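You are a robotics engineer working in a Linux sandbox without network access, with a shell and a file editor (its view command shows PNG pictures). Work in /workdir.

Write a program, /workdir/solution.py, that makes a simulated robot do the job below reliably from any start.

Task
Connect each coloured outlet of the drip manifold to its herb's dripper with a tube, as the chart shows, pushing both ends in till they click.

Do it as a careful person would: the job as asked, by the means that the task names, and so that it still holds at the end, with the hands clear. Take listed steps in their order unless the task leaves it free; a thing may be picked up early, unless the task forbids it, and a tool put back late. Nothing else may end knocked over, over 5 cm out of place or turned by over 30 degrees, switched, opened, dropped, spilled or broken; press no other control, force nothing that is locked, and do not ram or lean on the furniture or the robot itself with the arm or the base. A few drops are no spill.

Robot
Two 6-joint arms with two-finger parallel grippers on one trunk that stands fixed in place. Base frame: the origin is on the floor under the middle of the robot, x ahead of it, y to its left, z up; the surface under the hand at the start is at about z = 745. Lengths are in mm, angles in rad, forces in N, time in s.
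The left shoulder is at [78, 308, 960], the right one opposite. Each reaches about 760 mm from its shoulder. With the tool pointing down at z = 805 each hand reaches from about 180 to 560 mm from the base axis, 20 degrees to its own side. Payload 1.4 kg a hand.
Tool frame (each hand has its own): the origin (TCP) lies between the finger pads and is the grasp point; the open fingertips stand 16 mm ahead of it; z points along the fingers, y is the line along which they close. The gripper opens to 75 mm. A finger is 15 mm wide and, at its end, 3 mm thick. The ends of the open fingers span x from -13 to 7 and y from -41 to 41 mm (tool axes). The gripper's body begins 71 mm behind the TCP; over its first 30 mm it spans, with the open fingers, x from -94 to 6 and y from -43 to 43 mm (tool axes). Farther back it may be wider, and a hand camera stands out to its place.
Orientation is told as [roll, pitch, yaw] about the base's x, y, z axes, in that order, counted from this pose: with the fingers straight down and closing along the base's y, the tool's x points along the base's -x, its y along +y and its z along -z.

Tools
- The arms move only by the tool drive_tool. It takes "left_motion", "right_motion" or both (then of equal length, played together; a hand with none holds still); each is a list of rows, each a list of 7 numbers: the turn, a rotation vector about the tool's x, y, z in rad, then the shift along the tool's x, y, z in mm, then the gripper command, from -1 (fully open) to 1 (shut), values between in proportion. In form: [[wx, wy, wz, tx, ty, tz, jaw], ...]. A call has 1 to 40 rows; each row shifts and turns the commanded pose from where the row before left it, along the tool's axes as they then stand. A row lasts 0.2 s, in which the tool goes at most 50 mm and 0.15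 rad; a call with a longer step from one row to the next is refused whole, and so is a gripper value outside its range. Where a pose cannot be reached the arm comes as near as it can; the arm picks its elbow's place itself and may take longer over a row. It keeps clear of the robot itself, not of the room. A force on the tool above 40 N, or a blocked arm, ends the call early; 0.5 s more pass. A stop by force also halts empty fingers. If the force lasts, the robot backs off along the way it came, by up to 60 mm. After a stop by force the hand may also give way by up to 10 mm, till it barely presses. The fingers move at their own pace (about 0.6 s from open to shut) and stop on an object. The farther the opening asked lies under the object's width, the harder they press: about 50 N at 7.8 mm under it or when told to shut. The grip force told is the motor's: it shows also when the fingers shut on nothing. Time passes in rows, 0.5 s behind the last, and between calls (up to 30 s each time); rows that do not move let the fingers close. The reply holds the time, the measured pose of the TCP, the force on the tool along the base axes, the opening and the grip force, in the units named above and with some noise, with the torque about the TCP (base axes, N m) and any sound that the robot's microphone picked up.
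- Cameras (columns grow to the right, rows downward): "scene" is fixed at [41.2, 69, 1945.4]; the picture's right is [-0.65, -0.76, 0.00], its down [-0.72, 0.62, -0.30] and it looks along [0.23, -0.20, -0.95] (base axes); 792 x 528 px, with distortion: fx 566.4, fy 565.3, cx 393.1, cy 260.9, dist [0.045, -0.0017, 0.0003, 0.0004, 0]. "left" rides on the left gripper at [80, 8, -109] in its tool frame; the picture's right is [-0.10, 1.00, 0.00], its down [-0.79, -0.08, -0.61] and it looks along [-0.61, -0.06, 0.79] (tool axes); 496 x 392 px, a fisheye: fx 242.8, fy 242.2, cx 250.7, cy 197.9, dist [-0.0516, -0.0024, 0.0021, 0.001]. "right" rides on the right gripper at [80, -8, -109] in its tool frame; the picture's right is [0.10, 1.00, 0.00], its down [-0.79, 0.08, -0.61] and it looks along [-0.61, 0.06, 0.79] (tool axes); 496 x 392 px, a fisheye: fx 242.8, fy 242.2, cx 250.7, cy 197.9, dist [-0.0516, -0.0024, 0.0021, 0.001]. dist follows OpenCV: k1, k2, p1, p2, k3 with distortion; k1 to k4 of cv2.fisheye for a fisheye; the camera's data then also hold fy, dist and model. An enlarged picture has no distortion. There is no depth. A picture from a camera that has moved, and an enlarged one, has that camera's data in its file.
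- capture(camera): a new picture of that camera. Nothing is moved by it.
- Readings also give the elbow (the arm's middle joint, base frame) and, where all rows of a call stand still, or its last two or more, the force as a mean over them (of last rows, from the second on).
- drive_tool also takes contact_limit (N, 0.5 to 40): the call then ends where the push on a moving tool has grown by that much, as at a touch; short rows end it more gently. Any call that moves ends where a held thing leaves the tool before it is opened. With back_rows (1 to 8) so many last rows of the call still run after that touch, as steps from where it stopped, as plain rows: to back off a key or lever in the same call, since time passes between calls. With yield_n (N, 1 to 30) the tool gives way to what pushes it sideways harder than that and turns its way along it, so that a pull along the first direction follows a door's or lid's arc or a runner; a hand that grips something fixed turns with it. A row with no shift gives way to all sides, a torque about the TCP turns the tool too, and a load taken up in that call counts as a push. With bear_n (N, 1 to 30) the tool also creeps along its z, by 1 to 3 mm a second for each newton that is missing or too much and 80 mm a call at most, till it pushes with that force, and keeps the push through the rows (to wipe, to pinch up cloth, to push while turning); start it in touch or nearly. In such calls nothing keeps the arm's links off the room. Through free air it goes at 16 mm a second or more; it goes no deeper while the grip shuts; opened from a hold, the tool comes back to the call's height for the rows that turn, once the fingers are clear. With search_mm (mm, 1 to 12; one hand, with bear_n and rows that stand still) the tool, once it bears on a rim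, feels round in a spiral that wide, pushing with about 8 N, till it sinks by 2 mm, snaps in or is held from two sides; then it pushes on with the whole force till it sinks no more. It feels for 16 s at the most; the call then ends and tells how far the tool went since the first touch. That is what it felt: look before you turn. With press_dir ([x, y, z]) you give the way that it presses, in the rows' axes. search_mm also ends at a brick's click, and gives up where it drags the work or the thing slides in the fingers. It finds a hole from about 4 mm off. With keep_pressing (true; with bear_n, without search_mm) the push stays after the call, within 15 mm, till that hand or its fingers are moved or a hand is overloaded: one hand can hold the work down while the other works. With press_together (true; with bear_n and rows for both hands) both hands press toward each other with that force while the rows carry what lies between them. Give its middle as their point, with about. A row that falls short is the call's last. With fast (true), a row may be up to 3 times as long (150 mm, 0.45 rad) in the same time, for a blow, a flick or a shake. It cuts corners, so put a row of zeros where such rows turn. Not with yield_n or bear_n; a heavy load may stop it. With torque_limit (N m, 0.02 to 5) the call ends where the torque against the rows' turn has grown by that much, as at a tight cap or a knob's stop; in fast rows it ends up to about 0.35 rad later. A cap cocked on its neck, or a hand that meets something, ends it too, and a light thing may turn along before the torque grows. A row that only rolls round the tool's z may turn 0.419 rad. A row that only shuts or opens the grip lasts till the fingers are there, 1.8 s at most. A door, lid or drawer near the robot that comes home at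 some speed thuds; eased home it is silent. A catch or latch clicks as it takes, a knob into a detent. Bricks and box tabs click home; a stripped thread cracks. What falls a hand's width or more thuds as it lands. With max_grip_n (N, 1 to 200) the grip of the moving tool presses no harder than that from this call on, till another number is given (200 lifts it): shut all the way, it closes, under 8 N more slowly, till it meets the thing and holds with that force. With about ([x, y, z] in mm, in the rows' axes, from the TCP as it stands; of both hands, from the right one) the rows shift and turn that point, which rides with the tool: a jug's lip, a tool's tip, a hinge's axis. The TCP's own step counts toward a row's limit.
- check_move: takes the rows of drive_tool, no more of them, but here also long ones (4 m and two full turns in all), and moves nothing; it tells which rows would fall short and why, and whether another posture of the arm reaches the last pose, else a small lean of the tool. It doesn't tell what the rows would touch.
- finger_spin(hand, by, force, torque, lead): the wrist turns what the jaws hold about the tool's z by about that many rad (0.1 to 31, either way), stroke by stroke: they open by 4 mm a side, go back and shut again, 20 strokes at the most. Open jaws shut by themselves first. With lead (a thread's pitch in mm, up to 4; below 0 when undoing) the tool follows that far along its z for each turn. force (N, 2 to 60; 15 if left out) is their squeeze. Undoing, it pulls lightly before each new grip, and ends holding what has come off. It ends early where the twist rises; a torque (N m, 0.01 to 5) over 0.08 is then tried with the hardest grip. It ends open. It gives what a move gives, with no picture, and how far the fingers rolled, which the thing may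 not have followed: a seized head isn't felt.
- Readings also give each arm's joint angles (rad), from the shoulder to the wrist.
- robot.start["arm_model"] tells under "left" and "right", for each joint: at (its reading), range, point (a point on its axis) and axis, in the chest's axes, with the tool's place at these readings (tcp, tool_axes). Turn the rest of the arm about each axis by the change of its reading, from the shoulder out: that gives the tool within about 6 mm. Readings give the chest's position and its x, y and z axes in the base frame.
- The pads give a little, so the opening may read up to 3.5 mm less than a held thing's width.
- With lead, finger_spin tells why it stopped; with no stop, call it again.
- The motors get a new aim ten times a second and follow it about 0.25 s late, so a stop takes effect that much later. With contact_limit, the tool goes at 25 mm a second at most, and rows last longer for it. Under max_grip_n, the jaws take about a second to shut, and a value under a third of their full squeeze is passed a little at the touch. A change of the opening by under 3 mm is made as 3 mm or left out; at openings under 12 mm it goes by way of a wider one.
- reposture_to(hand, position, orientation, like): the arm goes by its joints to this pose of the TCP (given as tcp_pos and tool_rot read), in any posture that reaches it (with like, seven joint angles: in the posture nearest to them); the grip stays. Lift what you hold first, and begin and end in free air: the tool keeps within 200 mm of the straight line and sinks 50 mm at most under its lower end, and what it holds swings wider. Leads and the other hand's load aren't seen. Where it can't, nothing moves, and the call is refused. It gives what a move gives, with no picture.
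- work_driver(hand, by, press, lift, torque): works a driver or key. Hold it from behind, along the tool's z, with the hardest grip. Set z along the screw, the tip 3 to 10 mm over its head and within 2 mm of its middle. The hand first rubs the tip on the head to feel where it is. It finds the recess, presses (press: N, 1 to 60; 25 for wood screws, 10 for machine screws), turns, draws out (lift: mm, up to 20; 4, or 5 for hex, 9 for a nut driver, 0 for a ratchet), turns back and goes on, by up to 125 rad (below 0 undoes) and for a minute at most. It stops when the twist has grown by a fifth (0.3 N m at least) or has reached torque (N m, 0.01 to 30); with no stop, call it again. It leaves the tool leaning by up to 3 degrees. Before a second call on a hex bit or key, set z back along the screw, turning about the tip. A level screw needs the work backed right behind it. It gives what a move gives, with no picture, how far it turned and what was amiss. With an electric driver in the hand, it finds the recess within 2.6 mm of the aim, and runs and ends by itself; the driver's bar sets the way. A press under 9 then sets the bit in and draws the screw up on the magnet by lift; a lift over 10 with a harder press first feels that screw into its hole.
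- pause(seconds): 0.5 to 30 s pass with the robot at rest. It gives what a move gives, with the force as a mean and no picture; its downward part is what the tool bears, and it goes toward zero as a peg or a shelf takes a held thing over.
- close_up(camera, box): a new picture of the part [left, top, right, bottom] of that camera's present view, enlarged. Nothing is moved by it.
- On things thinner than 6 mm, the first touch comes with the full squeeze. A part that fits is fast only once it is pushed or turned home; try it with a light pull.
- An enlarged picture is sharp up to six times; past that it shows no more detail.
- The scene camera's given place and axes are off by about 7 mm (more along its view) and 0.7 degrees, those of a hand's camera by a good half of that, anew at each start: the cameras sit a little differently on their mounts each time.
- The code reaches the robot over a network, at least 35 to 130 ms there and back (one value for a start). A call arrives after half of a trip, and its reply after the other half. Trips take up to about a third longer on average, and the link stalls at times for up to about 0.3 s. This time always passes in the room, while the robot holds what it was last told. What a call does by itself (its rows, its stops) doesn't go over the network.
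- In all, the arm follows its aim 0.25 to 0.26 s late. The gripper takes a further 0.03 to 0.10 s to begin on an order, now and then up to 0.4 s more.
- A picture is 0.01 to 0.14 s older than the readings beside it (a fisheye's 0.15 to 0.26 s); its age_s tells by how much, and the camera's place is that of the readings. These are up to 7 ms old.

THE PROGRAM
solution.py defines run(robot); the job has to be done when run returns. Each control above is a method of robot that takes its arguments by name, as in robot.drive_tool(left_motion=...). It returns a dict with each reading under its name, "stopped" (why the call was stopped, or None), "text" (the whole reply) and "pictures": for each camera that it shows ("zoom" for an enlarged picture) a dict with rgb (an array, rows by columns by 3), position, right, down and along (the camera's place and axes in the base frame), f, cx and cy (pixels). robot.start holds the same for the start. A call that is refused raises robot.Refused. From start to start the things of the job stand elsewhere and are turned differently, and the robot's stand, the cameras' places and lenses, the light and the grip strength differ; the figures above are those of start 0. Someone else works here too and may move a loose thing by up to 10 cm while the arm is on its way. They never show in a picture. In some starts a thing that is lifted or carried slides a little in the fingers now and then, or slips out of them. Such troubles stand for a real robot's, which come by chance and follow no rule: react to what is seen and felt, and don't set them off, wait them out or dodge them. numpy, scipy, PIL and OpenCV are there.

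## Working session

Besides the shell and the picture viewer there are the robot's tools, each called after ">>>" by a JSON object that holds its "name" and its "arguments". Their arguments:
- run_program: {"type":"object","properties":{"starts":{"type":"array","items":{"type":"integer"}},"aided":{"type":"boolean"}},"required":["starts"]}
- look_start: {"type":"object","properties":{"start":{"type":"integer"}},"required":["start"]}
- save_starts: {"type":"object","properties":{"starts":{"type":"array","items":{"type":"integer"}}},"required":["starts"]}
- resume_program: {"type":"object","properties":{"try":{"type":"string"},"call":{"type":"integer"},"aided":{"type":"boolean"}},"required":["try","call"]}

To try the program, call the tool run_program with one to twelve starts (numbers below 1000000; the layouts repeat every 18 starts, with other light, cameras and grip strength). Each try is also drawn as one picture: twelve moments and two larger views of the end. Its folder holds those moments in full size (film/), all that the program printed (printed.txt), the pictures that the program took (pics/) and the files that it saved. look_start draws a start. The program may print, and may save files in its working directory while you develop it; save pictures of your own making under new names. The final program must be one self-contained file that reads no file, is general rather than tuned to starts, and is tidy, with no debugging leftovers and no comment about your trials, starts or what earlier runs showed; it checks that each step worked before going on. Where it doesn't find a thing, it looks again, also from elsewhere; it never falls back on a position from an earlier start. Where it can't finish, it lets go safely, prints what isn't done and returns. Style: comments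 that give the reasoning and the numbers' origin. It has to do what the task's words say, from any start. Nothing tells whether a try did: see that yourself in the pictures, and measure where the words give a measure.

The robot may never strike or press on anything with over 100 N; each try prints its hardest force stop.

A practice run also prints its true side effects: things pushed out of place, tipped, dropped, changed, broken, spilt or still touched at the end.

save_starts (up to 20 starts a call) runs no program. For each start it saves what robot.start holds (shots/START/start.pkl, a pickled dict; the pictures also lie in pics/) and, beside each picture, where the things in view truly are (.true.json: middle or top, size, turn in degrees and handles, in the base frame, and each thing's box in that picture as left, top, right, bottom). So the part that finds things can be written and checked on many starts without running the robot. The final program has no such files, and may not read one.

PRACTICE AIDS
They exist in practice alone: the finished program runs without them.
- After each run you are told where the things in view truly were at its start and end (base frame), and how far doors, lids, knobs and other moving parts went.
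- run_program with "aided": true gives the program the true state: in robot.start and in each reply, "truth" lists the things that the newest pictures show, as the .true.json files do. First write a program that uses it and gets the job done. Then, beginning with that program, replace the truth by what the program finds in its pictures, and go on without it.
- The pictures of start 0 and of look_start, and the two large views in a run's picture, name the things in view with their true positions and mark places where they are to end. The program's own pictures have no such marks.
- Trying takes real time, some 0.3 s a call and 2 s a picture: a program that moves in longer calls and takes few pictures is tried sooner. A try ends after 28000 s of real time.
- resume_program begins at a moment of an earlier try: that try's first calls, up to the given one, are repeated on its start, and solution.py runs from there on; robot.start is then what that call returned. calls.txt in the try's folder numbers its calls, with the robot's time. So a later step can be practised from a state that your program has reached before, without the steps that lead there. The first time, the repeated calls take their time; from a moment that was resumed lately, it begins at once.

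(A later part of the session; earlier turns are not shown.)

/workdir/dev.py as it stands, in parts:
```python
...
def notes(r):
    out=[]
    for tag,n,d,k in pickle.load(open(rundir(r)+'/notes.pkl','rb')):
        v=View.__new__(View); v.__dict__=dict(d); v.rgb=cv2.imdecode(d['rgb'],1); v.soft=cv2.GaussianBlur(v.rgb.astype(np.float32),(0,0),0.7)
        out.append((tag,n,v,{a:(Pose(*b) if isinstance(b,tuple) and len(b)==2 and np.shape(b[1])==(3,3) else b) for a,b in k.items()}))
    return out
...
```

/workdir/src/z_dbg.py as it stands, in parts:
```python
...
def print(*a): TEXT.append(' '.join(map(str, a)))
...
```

```bash
cd /workdir; cat src/e_conn.py; cat dev.py sn2.py
```

```text
# ---------------------------------------------------------------- tube connectors

# A connector's own frame has its origin in the middle of the teal body's front face and z along the spigot.
BODY_RADIUS, BODY_STRAIGHT, BODY_LENGTH, TAIL_RADIUS = 6.85, 22.7, 30.7, 4.1
SPIGOT_RADIUS, SPIGOT_LENGTH, TIP_RADIUS = 2.15, 10., 1.3
TIP, TAIL = np.array([[0, 0, SPIGOT_LENGTH], [0, 0, -BODY_LENGTH]])


def tealness(rgb):
    """0 to 1. Green and blue are about equal and red is well under them; leaves and the outlets fail one or both."""
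    r, g, b = rgb[..., 0], rgb[..., 1], rgb[..., 2]
    return np.clip(((np.minimum(g, b) - r - 0.7 * np.abs(g - b)) / (np.maximum(g, b) + 12) - 0.06) / 0.22, 0, 1)


def coolness(rgb):
    """0 to 1, for teal that mirrors warm surroundings too: a hue from 140 to 205 degrees with some saturation."""
    r, g, b = rgb[..., 0], rgb[..., 1], rgb[..., 2]
    lead = np.minimum(1.3 * (b - r) - 0.3 * (g - r), 2. * (g - r) - (b - r))
    return np.clip((np.minimum(2 * lead, np.maximum(g, b) - r) / (np.maximum(g, b) + 12) - 0.03) / 0.14, 0, 1)


def teal_inside(inner, outer):
    """Gate for the body's edge. Its rim may be just greener than the table, and nearly black between the fingers."""
    green = lambda rgb: (rgb[..., 1] - rgb[..., 0]) / (rgb.max(-1) + 12)
    greener = np.clip((green(inner) - green(outer) - 0.05) / 0.15, 0, 1) * (green(inner) > -0.02)
    shaded = dark_inside(inner, outer) * np.clip((70 - inner.max(-1)) / 25, 0, 1)
    return np.max([np.clip(coolness(inner) / 0.6, 0, 1), 0.8 * greener, 0.8 * shaded], 0) * (1 - 0.9 * tealness(outer))


def dark_inside(inner, outer):
    return np.clip((outer.max(-1) / (inner.max(-1) + 8) - 1.1) / 0.4, 0, 1)


def is_faceted(back):
    """The body's middle is a prism, a little wider than its round ends and of varying width."""
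    return (back > 3.2) & (back < 19.8)


def silhouette(eye, face, axis):
    """Points on the outline of the teal body with their outward normals; face and axis may be stacks of guesses.

    Also gives how far behind the face each point lies.
    """
    face, axis = face[..., None, :], axis[..., None, :]
    ray = unit(face - 12 * axis - eye)
    side = unit(np.cross(ray, axis))
    ahead = np.cross(side, ray)
    slant = (ahead * axis).sum(-1, keepdims=True)
    taper = np.arctan2(BODY_RADIUS - TAIL_RADIUS, BODY_LENGTH - BODY_STRAIGHT)
    cone = np.arccos(np.clip(-np.sin(taper) / slant, -1, 1))
    squash = np.sqrt(np.maximum(1 - slant ** 2, 0.02))
    arc = lambda round_ring: np.arctan2(np.sin(round_ring) * squash, np.cos(round_ring))
    tail = np.arctan2(np.sin(cone), np.cos(cone) * squash)
    along = lambda values: np.reshape(values, (-1, 1)) + 0 * slant
    share = np.linspace(0.15, 0.85, 4)
    parts = [(arc(along(np.linspace(5, 80, 8) * DEG)), along(np.zeros(8))),
             (along(np.full(10, np.pi / 2)), along(np.linspace(1, BODY_STRAIGHT - 1, 10))),
             (cone + 0 * along(share), along(BODY_STRAIGHT + share * (BODY_LENGTH - BODY_STRAIGHT))),
             (arc(tail + (np.pi - tail) * along([0.1, 0.25])), along([BODY_LENGTH] * 2))]
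    angle, back = (np.concatenate(x + x, -2) for x in zip(*parts))
    angle = angle * np.repeat([1., -1.], angle.shape[-2] // 2)[:, None]
    normals = np.cos(angle) * ahead + np.sin(angle) * side
    radius = np.interp(back, [BODY_STRAIGHT, BODY_LENGTH], [BODY_RADIUS, TAIL_RADIUS]) + 0.35 * is_faceted(back)
    radial = unit(normals - (normals * axis).sum(-1, keepdims=True) * axis)
    return face - back * axis + radius * radial, normals, back[..., 0]


def connector_outline(hidden=None, with_tip=True):
    def outline(view, pose):
        points, normals, back = silhouette(view.position, pose.t, pose.z)
        ray = unit(pose.t - view.position)
        grazing = -0.4 < ray @ pose.z < 0      # the face then mirrors its surroundings and shows two rims
        weights = np.where(is_faceted(back) | (grazing & (back == 0)), 0.3, 1.)
        if hidden:
            weights = weights * ~hidden(view, points + normals)
        side = unit(cross(ray, pose.z))
        ahead = cross(side, ray)
        clear = BODY_RADIUS * max(0., ray @ pose.z) / (ahead @ pose.z) + 1      # the body hides the spigot's root
        along = np.r_[np.tile([5.5, 6.5, 7.5], 2), [SPIGOT_LENGTH] * 3]
        out = np.array([side] * 3 + [-side] * 3 + [ahead] * 3)
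        end = TIP_RADIUS * unit(ahead - (ahead @ pose.z) * pose.z) + np.outer([-0.4, 0, 0.4], side)
        spigot = pose.t + along[:, None] * pose.z + np.vstack([SPIGOT_RADIUS * out[:6], end])
        return [(points, np.cross(ray, normals), weights, teal_inside),
                (spigot, np.cross(ray, out), 1. * (along > clear) * (with_tip | (along < SPIGOT_LENGTH)), dark_inside)]
    return outline


def turned_rightly(view, connector):
    """From -1 to 1. Tipped toward the camera or away, the outline is the same; but only then does the dark spigot
    cover a part of the teal."""
    toward = unit(view.position - connector.t) @ connector.z
    point = connector([0, 0, 0.5 * BODY_RADIUS * abs(toward) / np.sqrt(1.001 - toward ** 2)])
    return float(np.clip(toward / 0.3, -1, 1) * (1 - 2 * tealness(view.sample(view.project(point)))))


def tip_fits(view, connector):
    """From 0 to 1: the dark spigot ends where it should. Its length tells the tilt better than the body does."""
    ray = unit(connector.t - view.position)
    ahead = unit(connector.z - (connector.z @ ray) * ray)
    return float(dark_inside(*view.sample(view.project(connector(TIP) + np.outer([-1., 2.], ahead)))))


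def teal_match(view, teal, face, axis, margin, hidden=None):
    """For stacks of guesses: how teal the picture is just inside the outline and not just outside (at best 1)."""
    points, normals, _ = silhouette(view.position, face, axis)
    step = view.sample(view.project(points - margin * normals), teal) - view.sample(view.project(points + margin * normals), teal)
    weight = ~hidden(view, points + normals) if hidden else np.ones(step.shape)
    return (step * weight).sum(-1) / np.maximum(weight.sum(-1), 20)


def placed(face, axis):
    return Pose(face, turn_onto(-UP, axis) @ np.diag([-1., 1., -1.]))


def middle_of(connector):
    return connector([0, 0, -BODY_LENGTH / 2])


def tilt_of(connector):
    return angle_between(connector.z, -UP)


def resting_height(axis):
    """Height of the front face's middle over the table for a connector that leans on its spigot or lies flat."""
    down = np.clip(-axis[..., 2], 0, 1)
    level = np.sqrt(1 - down ** 2)
    return np.maximum(BODY_RADIUS * level, SPIGOT_LENGTH * down + TIP_RADIUS * level)


def tube_behind(view, face, axis):
    """How much darker the picture is where the tube should leave than beyond the spigot's tip (-1 to 1)."""
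    side = unit(np.cross(face - view.position, axis))

    def darkest(distances):
        line = face[..., None, :] + distances[:, None] * axis[..., None, :]
        strip = [view.sample(view.project(line + k * side[..., None, :])).max(-1) for k in (-2, 0, 2)]
        return np.min(strip, 0).mean(-1)

    behind, beyond = darkest(np.linspace(-52, -38, 4)), darkest(np.linspace(15, 24, 4))
    return (beyond - behind) / (beyond + behind + 10)


def teal_spots(view):
    """Pixels in the middle of teal patches about as big as a connector near the table; larger patches are split."""
    count, labels, stats, _ = cv2.connectedComponentsWithStats((tealness(view.soft) > 0.3).astype(np.uint8))
    spots = []
    for k in np.flatnonzero(stats[1:, cv2.CC_STAT_AREA] >= 6) + 1:
        pixels = np.argwhere(labels == k)[:, ::-1].astype(float)
        point = view.on_level(pixels.mean(0), TABLE + 10)[0]
        if not (0 < point[0] < 900 and abs(point[1]) < 900):
            continue
        size = len(pixels) / view.pixels_per_mm(point) ** 2 / (2 * BODY_RADIUS * BODY_LENGTH)
        if 0.15 < size < 6:
            spots.append(pixels.mean(0))
        if 1.4 < size < 6:
            for direction in np.linalg.svd(pixels - pixels.mean(0), full_matrices=False)[2]:
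                half = (pixels - pixels.mean(0)) @ direction > 0
                spots += [pixels[half].mean(0), pixels[~half].mean(0)]
    return spots


def directions(tilts, step):
    return np.array([np.sin(t) * heading(a) - np.cos(t) * UP for t in tilts for a in np.arange(0, 360, step) * DEG])


def cover_of(view, faces, axes, hidden=None):
    """For stacks of guesses: how well each explains the teal and the dark tube behind it (at best about 1)."""
    scale = view.pixels_per_mm(faces[0])
    teal = cv2.GaussianBlur(np.maximum(tealness(view.soft), 0.7 * coolness(view.soft)), (0, 0), max(0.5, 0.8 * scale))
    return teal_match(view, teal, faces, axes, max(2., 1.3 / scale), hidden) + 0.3 * tube_behind(view, faces, axes)


def best_cover(view, middles, axes):
    faces = middles + 0.47 * BODY_LENGTH * axes
    merit = cover_of(view, faces, axes)
    best = merit.argmax()
    return placed(faces[best], axes[best]), float(merit[best])


def overlap(view, a, b):
    """The share of the smaller of two connectors' outlines that lies within the other's."""
    hulls = [cv2.convexHull(view.project(silhouette(view.position, c.t, c.z)[0]).astype(np.float32)) for c in (a, b)]
    return cv2.intersectConvexConvex(*hulls)[0] / (min(map(cv2.contourArea, hulls)) + 1e-6)


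def connector_on_table(view, spot, tilts=range(20, 91, 10)):
    """The connector at a teal patch, given that it lies on the table or leans on it with its spigot."""
    axes = directions(np.array(tilts) * DEG, 10)
    heights = TABLE + resting_height(axes) - 0.47 * BODY_LENGTH * axes[:, 2]
    return best_cover(view, view.on_level(np.tile(spot, (len(axes), 1)), heights[:, None]), axes)


def connectors_aloft(view, spot):
    """Guesses at several distances for a connector that rests on something else or hangs on its tube."""
    axes = directions(np.arange(0, 136, 15) * DEG, 15)
    lowest = view.on_level(spot, TABLE + 10)[0]
    guesses = [best_cover(view, np.tile(lowest + share * (view.position - lowest), (len(axes), 1)), axes)
               for share in np.arange(0, 0.6, 0.1)]
    return [guess for guess, _ in sorted(guesses, key=lambda guess: -guess[1])[:3]]


def is_on_table(connector):
    return abs(connector.t[2] - TABLE - resting_height(connector.z)) < 6 and connector.z[2] < 0.2


def lowered(view, connector):
    """From afar, its size tells a connector's distance to some percent only; near the table, that tells it better."""
    excess, ray = connector.t[2] - TABLE - resting_height(connector.z), connector.t - view.position
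    return Pose(connector.t - ray * excess / ray[2], connector.R) if excess < 12 else connector


def refine_resting(view, connector, hidden, aloft=False):
    """Edge fit of a connector outside the hand. A picture tells its distance poorly, so on the table the height of
    its resting point is kept near: the tip's if it leans on that, else the middle's."""
    leaning = connector.z[2] < -0.15
    pivot = connector(TIP) if leaning else middle_of(connector)
    level = unit(cross(UP, connector.z))
    firmness = spread([8, 8, 1.5], 20)
    firmness[3:, 3:] += np.outer(level, level) / ((15 if leaning else 4) * DEG) ** 2
    reaches = np.maximum(np.array([4., 3., 2., 1.2, 0.7, 0.5]) * view.pixels_per_mm(pivot), 1.5)
    return fit_edges([view], connector_outline(hidden), connector, pivot, spread(20, 25) if aloft else firmness, reaches)[:2]


def fits_in(view, hidden, guesses=()):
    """Edge fits, each with its merit, of these guesses and of all teal patches in an enlarged picture."""
    def fit(guess, aloft):
        found, quality = refine_resting(view, guess, hidden, aloft)
        cover = cover_of(view, found.t[None], found.z[None], hidden)[0]
        likely = 0.05 * (tilt_of(found) > 80 * DEG) - 0.1 * aloft
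        return found, (quality + cover) / 2 + likely + 0.1 * turned_rightly(view, found) + 0.15 * (tip_fits(view, found) - 1)

    fits = [fit(guess, not is_on_table(guess)) for guess in guesses]
    for spot in teal_spots(view):
        fits += [fit(connector_on_table(view, spot, tilts)[0], False) for tilts in ([90], [50, 60, 70], [20, 30, 40])]
        if max(merit for _, merit in fits[-3:]) < 0.6:
            fits += [fit(guess, True) for guess in connectors_aloft(view, spot)]
    return fits


def distinct(view, fits, known=()):
    """The best of these fits that cover neither one another nor the known connectors."""
    found = []
    for connector, _ in sorted(fits, key=lambda fit: -fit[1]):
        if all(overlap(view, connector, other) < 0.4 for other in [*known, *found]):
            found.append(connector)
    return found


PINCH = np.array([-1., 0., 8.])      # middle of the pads' hold in tool axes: a lightly held connector turns about it
OVERHANG = 16.5                      # from there to the connector's face, so that the face clears the fingertips


def held_as(slant, overhang=OVERHANG):
    """A held connector in tool axes; slant is the angle from the tool's z to the spigot, toward the camera."""
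    axis = np.array([np.sin(slant), 0, np.cos(slant)])
    return placed(PINCH + overhang * axis, axis)


def slant_of(held):
    return float(np.arctan2(held.z[0], held.z[2]))


def overhang_of(held):
    return float((held.t - PINCH) @ held.z)


def search_held(view, tool, hidden):
    """For each range of slants, the way of sitting between the pads in which the connector covers the teal best."""
    slant, overhang, aside = (x.ravel() for x in np.meshgrid(np.arange(0, 130, 6) * DEG, np.arange(6, 25, 2.), [-3, 0, 3]))
    axes = np.c_[np.sin(slant), 0 * slant, np.cos(slant)]
    faces = PINCH + overhang[:, None] * axes + aside[:, None] * np.cross(EY, axes)
    teal = cv2.GaussianBlur(coolness(view.soft), (0, 0), 0.8 * view.pixels_per_mm(tool.t))
    merit = teal_match(view, teal, tool(faces), axes @ tool.R.T, 1.5, hidden)
    best = [(merit - (np.abs(slant / DEG - middle) > 10)).argmax() for middle in range(10, 120, 18)]
    return [placed(faces[i], axes[i]) for i in best]


def refine_held(view, tool, guesses, hidden, with_tip):
    """Edge fit of the connector between the pads, from several guesses of which the first is the likeliest.

    Returns it in tool axes, with its fit.
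    """
    axes = np.kron(np.eye(2), tool.R)
    firmness = axes @ spread([2.5, 1., 2.5], [1.5, 12, 1.5]) @ axes.T      # the pads leave it free in their plane only
    reaches = np.array([2.5, 1.5, 0.8, 0.5, 0.35]) * view.pixels_per_mm(tool.t)
    outline = connector_outline(hidden, with_tip)
    fits = [fit_edges([view], outline, tool @ guess, tool(PINCH), firmness, reaches)[:2] for guess in guesses]
    surprise = lambda c: angle_between(c.z, tool.R @ guesses[0].z) / 4
    best, quality = max(fits, key=lambda fit: fit[1] + 0.1 * turned_rightly(view, fit[0]) - surprise(fit[0]))
    return tool.inverse() @ best, quality
import sys,glob,json,pickle,time,os
for _f in sorted(glob.glob('/workdir/src/[a-y]_*.py')): exec(compile(open(_f).read(),_f,'exec'))
np.set_printoptions(precision=2, suppress=True, linewidth=170)
from mont import mont
def start(s): return pickle.load(open(f'/workdir/shots/{s}/start.pkl','rb'))
def rundir(r):
    if r=='last': return sorted(glob.glob('/workdir/runs/*'))[-1]
    r=str(r); a,_,b=r.partition(':'); return sorted(glob.glob(f'/workdir/runs/{int(a):03d}_start{b or chr(42)}'))[0]
def loadpic(f):
    c=json.load(open(f[:-4]+'.json'))
    for k in ('position','right','down','along','dist'):
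        if k in c: c[k]=np.array(c[k],float)
    c['rgb']=np.array(Image.open(f).convert('RGB')); return c
def pic(r,n,cam=''): return loadpic(glob.glob(f'{rundir(r)}/pics/{n:03d}_{cam}*.png')[0])
def truth(s):
    C={}
    for f in glob.glob(f'/workdir/shots/{s}/pics/*.true.json'):
        for t in json.load(open(f))['things']:
            if t['name']=='tube connector': C[tuple(t['centre'])]=t['yaw']
    return C
def log(r): return pickle.load(open(rundir(r)+'/log.pkl','rb'))
def rpy2R(r): return Rotation.from_euler('xyz', r).as_matrix() @ np.diag([-1.,1,-1])
def draw(v, things, s=2):
    im = cv2.resize(v.rgb, None, fx=s, fy=s, interpolation=cv2.INTER_CUBIC)
    for X, col in things:
        for u in v.project(X).reshape(-1,2):
            if np.all(np.abs(u)<3000): cv2.circle(im, (int(round((u[0] + .5) * s * 4 - 2)), int(round((u[1] + .5) * s * 4 - 2))), 4, col, -1, cv2.LINE_AA, 2)
    return im
def notes(r):
    out=[]
    for tag,n,d,k in pickle.load(open(rundir(r)+'/notes.pkl','rb')):
        v=View.__new__(View); v.__dict__=dict(d); v.rgb=cv2.imdecode(d['rgb'],1); v.soft=cv2.GaussianBlur(v.rgb.astype(np.float32),(0,0),0.7)
        out.append((tag,n,v,{a:(Pose(*b) if isinstance(b,tuple) and len(b)==2 and np.shape(b[1])==(3,3) else b) for a,b in k.items()}))
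    return out
def show_note(nt,s=1):
    tag,n,v,k=nt; th=[]
    if k.get('conn') is not None: th+=[(g[0][g[2]>0],(255,0,255)) for g in connector_outline()(v,k['conn'])]+[(k['conn']([[0,0,10]]),(255,255,0))]
    for c in k.get('conns',[]): th+=[(g[0][g[2]>0],(255,0,255)) for g in connector_outline()(v,Pose(*c))]
    if k.get('rig') is not None: X=rig_outline(range(14))(v,k['rig'])[0][0]; th.append((X[v.shows(X)],(0,255,0)))
    if k.get('tool') is not None: th.append((k['tool']([[5,sg*k.get('w',13)/2,z] for sg in(-1,1) for z in(16,8,0)]),(255,128,0)))
    im=draw(v,th,s); cv2.putText(im,f'{n} {tag}',(4,22),0,0.8,(255,255,0),2); return im
# python sn2.py COLS WIDTH run:start/sel,sel ...
exec(open('/workdir/dev.py').read())
ims=[]
for a in sys.argv[3:]:
    r,_,sel=a.partition('/'); sel=[s for s in sel.split(',') if s]
    def want(nt):
        for s in sel:
            if s.isdigit():
                if nt[1]==int(s): return True
            elif s[0].isdigit() and '-' in s:
                a,b=map(int,s.split('-'))
                if a<=nt[1]<=b: return True
            elif s==nt[0]: return True
        return not sel
    ims+=[show_note(n) for n in notes(r) if want(n)]
mont(ims,'/workdir/v/a.png',int(sys.argv[1]),int(sys.argv[2]))
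```

```bash
cd /workdir; grep -n "" runs/028_start2/dbg.txt | sed -n '150,330p' | cut -c1-190
```

```text
150:  held slant 28.9 lat -0.2 face [ 6.7  1.6 27.1] over 20.4 q 0.69 tilt 0.5 w 12.6 ([435.0, 73.0, 861.0], 6.0, 2)
151:     socket q 0.79 [-2.   4.4 -4.6] tip [-2.5 -0.3 -3.2]
152:  press 15.0 [-1.4 -0.8 14.8] ([435.0, 73.0, 860.0], 6.0, 2)
153:     # 312 ['heard=snap']
154:  press 22.0 [-0.8  0.8 21.3] ([435.0, 74.0, 855.0], 6.0, 1)
155:  held slant 31.7 lat -0.2 face [ 6.1  1.8 27.2] over 20.0 q 0.67 tilt 2.2 w 12.6 ([435.0, 74.0, 855.0], 6.0, 1)
156:     socket q 0.79 [-2.   4.6 -3.3] tip [-2.5 -0.2 -9.3]
157:  plugged 9 n=314
158:  candidates [(4.5, 272, 379, 6), (3.7, 6, 326, 6), (8.1, 317, 454, 6), (1.4, 50, 279, 7)]
159:  candidates [(4.5, 272, 379, 6), (3.7, 6, 326, 6), (8.1, 317, 454, 6), (1.4, 50, 279, 7), (4.4, 272, 378, 6), (3.8, 6, 327, 6), (0.1, 35, 315, 5)]
160: E2 left 330 landed 251 107 68 102 cost 2.299340236046935
161:  grasp [  0. -14.  92.] 34.0
162:  rest q 0.89 tilt 59 az 116 [ 28.  292.3  10.3] ([347.0, 325.0, 752.0], -87.0, 90)
163:  grasp [ 15. -14.  84.] 34.0
164:  rest q 0.99 tilt 61 az 116 [ 26.3 292.8  10.6] ([347.0, 325.0, 752.0], -87.0, 90)
165:  rest q 0.98 tilt 61 az 116 [ 27.1 292.3  10.6] ([347.0, 325.0, 752.0], -87.0, 90)
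166:  miss 1.2 [0.9 0.3 2.4] [-1.4  1.   1.9]
167:  held slant 84.7 lat -0.3 face [17.4  0.8 12.3] over 18.7 q 0.56 tilt 65.9 w 12.6 ([355.0, 294.0, 789.0], 37.0, 61)
168:  bring yaw 46 slant 8 need 106 [ 0. 45. 10.]
169:  held slant 80.5 lat -0.7 face [16.8 -0.  14.7] over 18.6 q 0.71 tilt 35.9 w 12.6 ([354.0, 23.0, 824.0], 144.0, 35)
170:     socket q 0.87 [0.1 1.2 0.2] tip [21.  -0.7 11.2]
171:  pivot push 3.0 short -4.0 dz 0.6 give 4.9 [ 0.9  2.3 -0.4] (3.7, 0.0)
172:  pivot push 2.2 short 4.1 dz 2.1 give 4.8 [0.9 2.7 0.6] (4.0, 0.2)
173:  pivot push 3.0 short 1.9 dz 1.8 give 4.8 [ 2.3  1.5 -0.1] (4.4, 0.1)
174:  held slant 35.9 lat -0.6 face [ 8.6 -0.5 26.2] over 20.4 q 0.82 tilt 5.0 w 12.6 ([340.0, 6.0, 824.0], 143.0, 4)
175:     socket q 0.81 [2.5 0.8 1.9] tip [12.5 -2.   6.3]
176:  pivot push 3.0 short -6.3 dz 2.6 give 5.4 [0.7 0.9 1. ] (7.1, 0.1)
177:  pivot push 1.8 short -2.4 dz 3.7 give 5.4 [-0.3  2.   1. ] (7.3, 0.0)
178:  held slant 38.2 lat -0.5 face [ 8.8  0.  25.7] over 20.0 q 0.70 tilt 18.1 w 12.6 ([334.0, 3.0, 826.0], 143.0, 18)
179:     socket q 0.89 [ 3.2  2.5 -0.5] tip [-1.9 -0.4 11.4]
180:  pivot push 3.0 short 0.7 dz 0.3 give 5.4 [ 0.4  3.4 -0.7] (7.3, 0.0)
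181:  pivot push 3.1 short 4.9 dz 3.1 give 5.4 [ 1.   3.9 -0.1] (5.6, 0.0)
182:  pivot push 4.1 short 1.2 dz 2.6 give 5.4 [2.4 2.1 1.7] (6.2, 0.0)
183:  held slant 22.1 lat -0.3 face [ 3.6 -0.2 28.9] over 21.1 q 0.85 tilt 1.4 w 12.6 ([343.0, 8.0, 823.0], 143.0, 2)
184:     socket q 0.89 [ 3.3  2.  -1. ] tip [13.4 -3.   7.2]
185:  held slant 22.0 lat -0.3 face [ 3.7 -0.2 29.1] over 21.3 q 0.77 tilt 0.3 w 12.6 ([335.0, 1.0, 825.0], 143.0, 1)
186:     socket q 0.88 [ 1.8  1.1 -1.4] tip [ 3.4 -2.2  8.9]
187:  held slant 22.2 lat -0.4 face [ 3.3 -0.6 29.2] over 21.2 q 0.81 tilt 0.4 w 12.6 ([330.0, 0.0, 813.0], 143.0, 1)
188:     socket q 0.77 [ 1.8  1.9 -2.7] tip [-0.9  0.1 -2.7]
189:  press 15.0 [ 0.4 -0.4 13.2] ([330.0, 0.0, 812.0], 143.0, 1)
190:     # 383 ['heard=snap']
191:  press 22.0 [ 0.9 -0.5 18.3] ([330.0, 0.0, 807.0], 144.0, 1)
192:  held slant 22.9 lat -0.3 face [ 3.4 -0.2 29.2] over 21.3 q 0.71 tilt 0.4 w 12.6 ([330.0, 0.0, 807.0], 143.0, 0)
193:     socket q 0.78 [ 2.6  2.3 -1.7] tip [-0.8  0.1 -9.5]
194:  plugged 3 n=385
195:TUBE (2, 11) left 11 -110 388 591.3
196:  grasp [ 0.  0. 68.] 34.0
197:  rest q 0.93 tilt 91 az 179 [-60.2 393.4   4.9] ([273.0, 392.0, 752.0], -93.0, 90)
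198:  grasp [ 0.  0. 76.] 34.0
199:  rest q 0.93 tilt 93 az 179 [-59.5 393.5   3.4] ([273.0, 392.0, 752.0], -93.0, 90)
200:  rest q 0.88 tilt 92 az 179 [-59.2 393.6   4.5] ([273.0, 392.0, 752.0], -93.0, 90)
201:  miss 0.0 [-0.   0.3  0.2] [ 1.5 -0.1  4.5]
202:  held slant 77.1 lat -0.2 face [14.2  0.4 14.3] over 16.2 q 0.74 tilt 94.4 w 12.6 ([272.0, 393.0, 786.0], -92.0, 90)
203:  lay az -110 yaw -110 slant 20 lay yaw -110
204:  held slant 79.8 lat -0.8 face [13.9 -0.  13.5] over 15.6 q 0.34 tilt 42.9 w 12.6 ([423.0, -98.0, 869.0], 160.0, 37)
205:     socket q 0.99 [-0.  -4.5 -2.3] tip [12.  -2.3 12.6]
206:  pivot push 3.0 short -3.9 dz -2.6 give 5.6 [-3.2 -0.5 -1.1] (5.5, 0.0)
207:  pivot push 2.3 short -0.2 dz 1.1 give 5.6 [ 1.6 -2.5  1.1] (5.9, 0.1)
208:  held slant 41.1 lat 0.4 face [ 6.8 -0.6 29.1] over 21.0 q 0.79 tilt 0.9 w 12.6 ([430.0, -86.0, 872.0], 168.0, 1)
209:     socket q 0.98 [-1.  -5.5 -2.6] tip [14.3 -0.8  6.6]
210:  pivot push 3.0 short -6.5 dz 0.9 give 6.3 [ 0.8 -3.6  0.8] (5.3, 0.0)
211:  pivot push 2.0 short -2.0 dz 2.4 give 6.3 [ 6.2 -6.6  1. ] (5.0, 0.0)
212:  held slant 24.2 lat -0.2 face [ 3.8 -0.2 28. ] over 20.2 q 0.89 tilt 2.5 w 12.6 ([429.0, -86.0, 878.0], 168.0, 2)
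213:     socket q 0.97 [ 0.4 -6.2 -3.9] tip [11.7 -0.1 15.7]
214:  held slant 24.0 lat -0.1 face [ 4.1 -0.2 28. ] over 20.3 q 0.76 tilt 1.1 w 12.6 ([432.0, -80.0, 875.0], 167.0, 1)
215:     socket q 0.98 [ 1.6 -5.1 -4.2] tip [ 3.4  0.5 12.5]
216:  held slant 24.1 lat -0.7 face [ 3.9 -0.3 28. ] over 20.3 q 0.73 tilt 0.9 w 12.6 ([435.0, -75.0, 862.0], 168.0, 1)
217:     socket q 0.83 [-0.2 -5.9 -5.7] tip [-2.6 -0.2 -0.2]
218:  stirred
219:  held slant 24.4 lat -0.1 face [ 3.1 -0.6 28.1] over 20.0 q 0.74 tilt 0.5 w 12.6 ([435.0, -74.0, 861.0], 168.0, 1)
220:     socket q 0.80 [-1.5 -6.1 -6. ] tip [-2.8  0.2 -1.7]
221:  held slant 25.1 lat -0.1 face [ 4.  -0.3 28.5] over 20.7 q 0.74 tilt 0.8 w 12.6 ([435.0, -74.0, 861.0], 168.0, 1)
222:     socket q 0.81 [-1.6 -6.5 -5.6] tip [-2.7  0.3 -2.1]
223:  press 15.0 [-0.3  0.7 11.7] ([435.0, -74.0, 860.0], 168.0, 0)
224:     # 439 ['heard=snap']
225:  press 22.0 [ 0.8 -2.3 18.6] ([435.0, -74.0, 855.0], 168.0, 1)
226:  held slant 26.2 lat -0.2 face [ 3.5 -0.6 28.9] over 20.7 q 0.68 tilt 1.6 w 12.6 ([435.0, -74.0, 855.0], 168.0, 1)
227:     socket q 0.82 [-2.2 -6.9 -5.2] tip [-2.9  0.2 -8.3]
228:  plugged 11 n=441
229:     # 442 ["left hand out of reach, approached as far as the arm can=row 1 (row 1: the arm can't take that pose from this posture; short by 0.0 mm and 0.052 rad)"]
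230:  AGAIN the arm fell short 442
231:TROUBLE the arm fell short 443
232:  candidates [(0.6, 40, -220, 8)]
233: E2 right 450 landed 160 -113 16 149 cost 1.4419182371574832
234:  grasp [-30.   0.  52.] 34.0
235:  rest q -0.27 tilt 16 az 151 [  42.4 -221.6   18.1] ([330.0, -274.0, 756.0], 152.0, 60)
236:TROUBLE the connector is not where it was seen 452
237:  candidates [(0.1, -3, -275, 7)]
238: E2 right 458 landed 228 -117 42 -125 cost 1.0543965069771808
239:  grasp [-15.   0.  76.] 34.0
240:  rest q 0.91 tilt 43 az -125 [   0.4 -270.9   14.2] ([333.0, -269.0, 760.0], 148.0, 43)
241:  grasp [-15.   0.  76.] 34.0
242:  rest q 0.99 tilt 44 az -123 [   1.3 -267.4   13.8] ([333.0, -269.0, 760.0], 148.0, 43)
243:  rest q 0.99 tilt 43 az -125 [   1.1 -268.8   14.4] ([333.0, -269.0, 760.0], 148.0, 43)
244:  miss 0.7 [ 1.2  0.  -2. ] [-0.4  0.3  0.3]
245:  held slant 80.6 lat -0.7 face [15.9  1.2  8.3] over 16.7 q 0.54 tilt 48.5 w 12.6 ([331.0, -268.0, 797.0], 149.0, 42)
246:  bring yaw -40 slant 20 need 139 [-31.8  31.8  10. ]
247:  held slant 77.4 lat -1.0 face [15.1  0.6 10.5] over 16.3 q 0.69 tilt 37.8 w 12.6 ([353.0, 42.0, 821.0], 41.0, 34)
248:     socket q 0.89 [ 1.7 -0.8  1.3] tip [13.9  5.   8.5]
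249:  pivot push 3.0 short 0.9 dz 0.4 give 5.3 [ 3.5 -0.2  0.8] (0.0, 5.6)
250:  pivot push 3.2 short 5.4 dz 3.2 give 5.3 [ 1.8 -3.7  1.3] (0.0, 5.4)
251:  pivot push 4.2 short 3.0 dz 3.4 give 5.3 [ 2.  -0.7  2. ] (0.2, 5.9)
252:  pivot push 4.8 short 0.7 dz 3.2 give 5.3 [ 3.6 -0.2  1.8] (0.1, 5.7)
253:  held slant 34.4 lat 0.2 face [ 6.2  0.7 21.9] over 15.5 q 0.96 tilt 3.8 w 12.6 ([338.0, 43.0, 826.0], 40.0, 4)
254:     socket q 0.87 [ 2.3 -0.4  1.4] tip [16.  -4.9  9.2]
255:  held slant 36.4 lat 0.1 face [ 6.5  0.8 21.5] over 15.3 q 0.88 tilt 1.7 w 12.6 ([331.0, 51.0, 825.0], 39.0, 1)
256:     socket q 0.83 [1.  0.7 1.2] tip [ 4.9 -3.8  7.9]
257:  held slant 36.5 lat -0.0 face [ 7.   0.4 21.1] over 15.3 q 0.68 tilt 0.5 w 12.6 ([330.0, 56.0, 813.0], 39.0, 2)
258:     socket q 0.69 [ 0.1  0.4 -0.2] tip [-0.9 -0.1 -3.4]
259:  press 15.0 [ 0.9  2.2 13.1] ([330.0, 56.0, 811.0], 39.0, 2)
260:     # 494 ['heard=snap']
261:  press 22.0 [ 0.5  0.  21.4] ([330.0, 56.0, 807.0], 39.0, 1)
262:  held slant 38.9 lat -0.2 face [ 6.5  0.8 22.1] over 15.7 q 0.68 tilt 2.6 w 12.6 ([330.0, 56.0, 807.0], 39.0, 2)
263:     socket q 0.67 [ 1.5 -0.3  0.4] tip [ -0.5  -0.1 -10.2]
264:  plugged 2 n=496
265:TUBE (0, 8) left 8 70 499 743.0
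266:  grasp [ 0.  0. 68.] 34.0
267:  rest q 1.07 tilt 92 az 175 [-11.5 491.4   3.6] ([347.0, 325.0, 752.0], -87.0, 90)
268:  grasp [ 0.  0. 76.] 34.0
269:  rest q 0.96 tilt 93 az 175 [-11.9 493.3   5.3] ([347.0, 325.0, 752.0], -87.0, 90)
270:  rest q 1.09 tilt 95 az 175 [-11.5 491.9   5. ] ([347.0, 325.0, 752.0], -87.0, 90)
271:  miss 4.8 [ 4.9 -5.2  0.2] [-0.2 -0.3  6.2]
272:  rest q 1.02 tilt 93 az 175 [-11.9 491.9   5.2] ([347.0, 325.0, 752.0], -87.0, 90)
273:  miss 4.4 [ 4.3 -1.9  1. ] [-2.3 -0.8  2.8]
274:  rest q 1.07 tilt 94 az 175 [-12.1 492.5   5.2] ([347.0, 325.0, 752.0], -87.0, 90)
275:  miss 6.2 [ 6.1 -3.1  1.2] [-0.9 -1.4  0.3]
276:  held slant 79.5 lat 0.8 face [20.3  0.2 15.2] over 22.3 q 0.83 tilt 94.7 w 12.6 ([347.0, 325.0, 752.0], -87.0, 90)
277:  lay az 70 yaw 50 slant 20 lay yaw 70
278:  held slant 88.7 lat 1.7 face [22.1  0.1  9.6] over 23.1 q 0.50 tilt 49.7 w 12.6 ([435.0, 74.0, 855.0], 7.0, 1)
279:     socket q 0.79 [ 4.3  2.5 -2.5] tip [1.7 4.5 9.9]
280:  pivot push 3.0 short -4.2 dz -14.2 give 4.5 [ 0.3  4.7 -0.4] (4.8, 0.1)
281:  pivot push 2.1 short 5.7 dz -9.8 give 4.4 [ 1.9  2.2 -0.4] (4.5, 0.0)
282:  pivot push 3.4 short 2.8 dz -9.2 give 4.4 [2.2 4.  0.2] (4.2, 0.1)
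283:  pivot push 4.0 short -0.9 dz -9.6 give 4.4 [2.9 2.  1.3] (3.8, 0.1)
284:  held slant 6.9 lat 0.3 face [ 2.2 -0.4 30.9] over 23.1 q 0.74 tilt 32.9 w 12.6 ([435.0, 74.0, 855.0], 7.0, 1)
285:     socket q 0.77 [ 5.8  4.6 -1.1] tip [ 19.   15.1 -11.3]
286:  held slant 6.1 lat 0.1 face [ 2.7 -0.2 29.7] over 22.0 q 0.90 tilt 2.0 w 12.6 ([435.0, 74.0, 855.0], 7.0, 1)
287:     socket q 0.81 [ 4.8  3.6 -6.2] tip [ 3.3 12.   0.4]
288:  held slant 5.5 lat -0.1 face [ 2.4 -0.3 29.5] over 21.7 q 0.86 tilt 1.5 w 12.6 ([435.0, 74.0, 855.0], 7.0, 1)
289:     socket q 0.78 [ 4.1  1.1 -9.1] tip [ 1.7 12.9 -3.2]
290:  held slant 4.6 lat -0.2 face [ 3.  -0.4 28.5] over 20.8 q 0.87 tilt 2.0 w 12.6 ([435.0, 74.0, 855.0], 7.0, 1)
291:     socket q 0.80 [ 4.   0.2 -9.1] tip [ 1.3 13.  -2.4]
292:  held slant 4.4 lat -0.2 face [ 2.9 -0.1 28.7] over 20.9 q 0.88 tilt 2.2 w 12.6 ([435.0, 74.0, 855.0], 7.0, 1)
293:     socket q 0.81 [ 4.   0.3 -9.5] tip [ 1.2 13.  -2.3]
294:  held slant 3.9 lat -0.2 face [ 2.9 -0.2 28.1] over 20.3 q 0.89 tilt 2.4 w 12.6 ([435.0, 74.0, 855.0], 7.0, 1)
295:     socket q 0.81 [ 3.9  0.3 -9.4] tip [ 1.  13.1 -2. ]
296:  held slant 3.5 lat -0.4 face [ 2.9 -0.3 27.7] over 19.9 q 0.90 tilt 2.3 w 12.6 ([435.0, 74.0, 855.0], 7.0, 1)
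297:     socket q 0.81 [ 4.2  0.1 -9.4] tip [ 0.7 13.1 -1.5]
298:  held slant 3.5 lat -0.3 face [ 2.8 -0.4 28.1] over 20.3 q 0.90 tilt 2.1 w 12.6 ([435.0, 74.0, 855.0], 7.0, 1)
299:     socket q 0.80 [ 4.   0.2 -9.7] tip [ 0.8 13.1 -1.8]
300:  AGAIN the spigot does not find the hole 577
301:  held slant 3.4 lat -0.3 face [ 2.8 -0.  28. ] over 20.2 q 0.89 tilt 2.5 w 12.6 ([435.0, 74.0, 855.0], 7.0, 1)
302:  lay az 70 yaw 90 slant 8 lay yaw 70
303:  held slant 2.8 lat -0.2 face [ 3.3 -0.2 27.3] over 19.5 q 0.91 tilt 11.4 w 12.6 ([435.0, 74.0, 855.0], 7.0, 1)
304:     socket q 0.95 [ 1.5  4.3 -5.4] tip [ 8.6 10.5  1.3]
305:  held slant 3.5 lat -0.3 face [ 3.2 -0.9 27.4] over 19.6 q 0.84 tilt 1.5 w 12.6 ([435.0, 74.0, 855.0], 7.0, 1)
306:     socket q 0.81 [ 2.2  3.1 -6.4] tip [ 3.5 11.7 -1.8]
307:  held slant 3.0 lat -0.4 face [ 3.5 -0.8 27.1] over 19.3 q 0.80 tilt 1.9 w 12.6 ([435.0, 74.0, 855.0], 7.0, 1)
308:     socket q 0.84 [ 1.8  3.8 -9.1] tip [ 3.3 11.7 -1.2]
309:  held slant 2.7 lat -0.5 face [ 3.4 -0.8 27.1] over 19.3 q 0.80 tilt 1.6 w 12.6 ([435.0, 74.0, 855.0], 7.0, 1)
310:     socket q 0.84 [ 1.9  3.9 -9.8] tip [ 3.2 11.7 -0.8]
311:  held slant 2.9 lat -0.4 face [ 2.9 -0.8 27.2] over 19.4 q 0.81 tilt 1.5 w 12.6 ([435.0, 74.0, 855.0], 7.0, 1)
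312:     socket q 0.83 [ 2.2  3.9 -9.7] tip [ 3.5 11.7 -1.3]
313:  held slant 2.6 lat -0.4 face [ 3.2 -0.7 27.2] over 19.4 q 0.83 tilt 1.6 w 12.6 ([435.0, 74.0, 855.0], 7.0, 1)
314:     socket q 0.87 [ 2.3  3.8 -9.7] tip [ 3.4 11.6 -1.1]
315:  held slant 2.3 lat -0.6 face [ 3.4 -1.  27.1] over 19.2 q 0.80 tilt 1.3 w 12.6 ([435.0, 74.0, 855.0], 7.0, 1)
316:     socket q 0.85 [  2.6   4.  -10.2] tip [ 3.2 11.6 -0.7]
317:  held slant 1.9 lat -0.4 face [ 3.2 -0.4 27.1] over 19.3 q 0.77 tilt 1.8 w 12.6 ([435.0, 74.0, 855.0], 7.0, 1)
318:     socket q 0.87 [ 2.1  4.  -9.9] tip [ 3.6 11.5 -0.7]
319:  AGAIN the spigot does not find the hole 624
320:  held slant 1.9 lat -0.4 face [ 3.3 -0.3 27. ] over 19.1 q 0.80 tilt 0.2 w 12.6 ([435.0, 74.0, 855.0], 7.0, 1)
321:  lay az 70 yaw 20 slant 20 lay yaw 70
322:  held slant 1.4 lat -0.4 face [ 3.3  0.3 26.2] over 18.3 q 0.86 tilt 18.3 w 12.6 ([435.0, 74.0, 855.0], 7.0, 1)
323:     socket q 0.97 [ 5.2  0.4 -4.4] tip [10.9  4.6  4.2]
324:  held slant 1.1 lat -0.4 face [ 3.1 -0.3 26.2] over 18.3 q 0.83 tilt 2.2 w 12.6 ([435.0, 74.0, 855.0], 7.0, 1)
325:     socket q 0.79 [ 2.7 -0.3 -6.9] tip [ 8.7  2.3 -1. ]
326:  held slant 0.9 lat -0.3 face [ 3.2  0.3 26.4] over 18.4 q 0.86 tilt 2.5 w 12.6 ([435.0, 74.0, 855.0], 7.0, 1)
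327:     socket q 0.78 [ 2.9 -1.5 -9.1] tip [ 8.8  2.2 -1.1]
328:  held slant 0.9 lat -0.3 face [ 3.1  0.4 25.9] over 18.0 q 0.83 tilt 2.7 w 12.6 ([435.0, 74.0, 855.0], 7.0, 1)
329:     socket q 0.79 [ 3.  -2.3 -9.5] tip [ 8.7  1.9 -0.8]
330:  held slant 0.4 lat -0.3 face [ 3.3  0.6 25.7] over 17.8 q 0.86 tilt 3.2 w 12.6 ([435.0, 74.0, 855.0], 7.0, 1)
```

```bash
cd /workdir; python - <<'E'
exec(open('dev.py').read())
for nt in notes('28:2'):
    if nt[0]=='scene': print(nt[1],end=' ')
E
python sn2.py 4 480 28:2/scene
```

```text
49 90 124 138 213 259 344 388 402 443 444 453 472 499 525 578 584 625 631 672 673 
```

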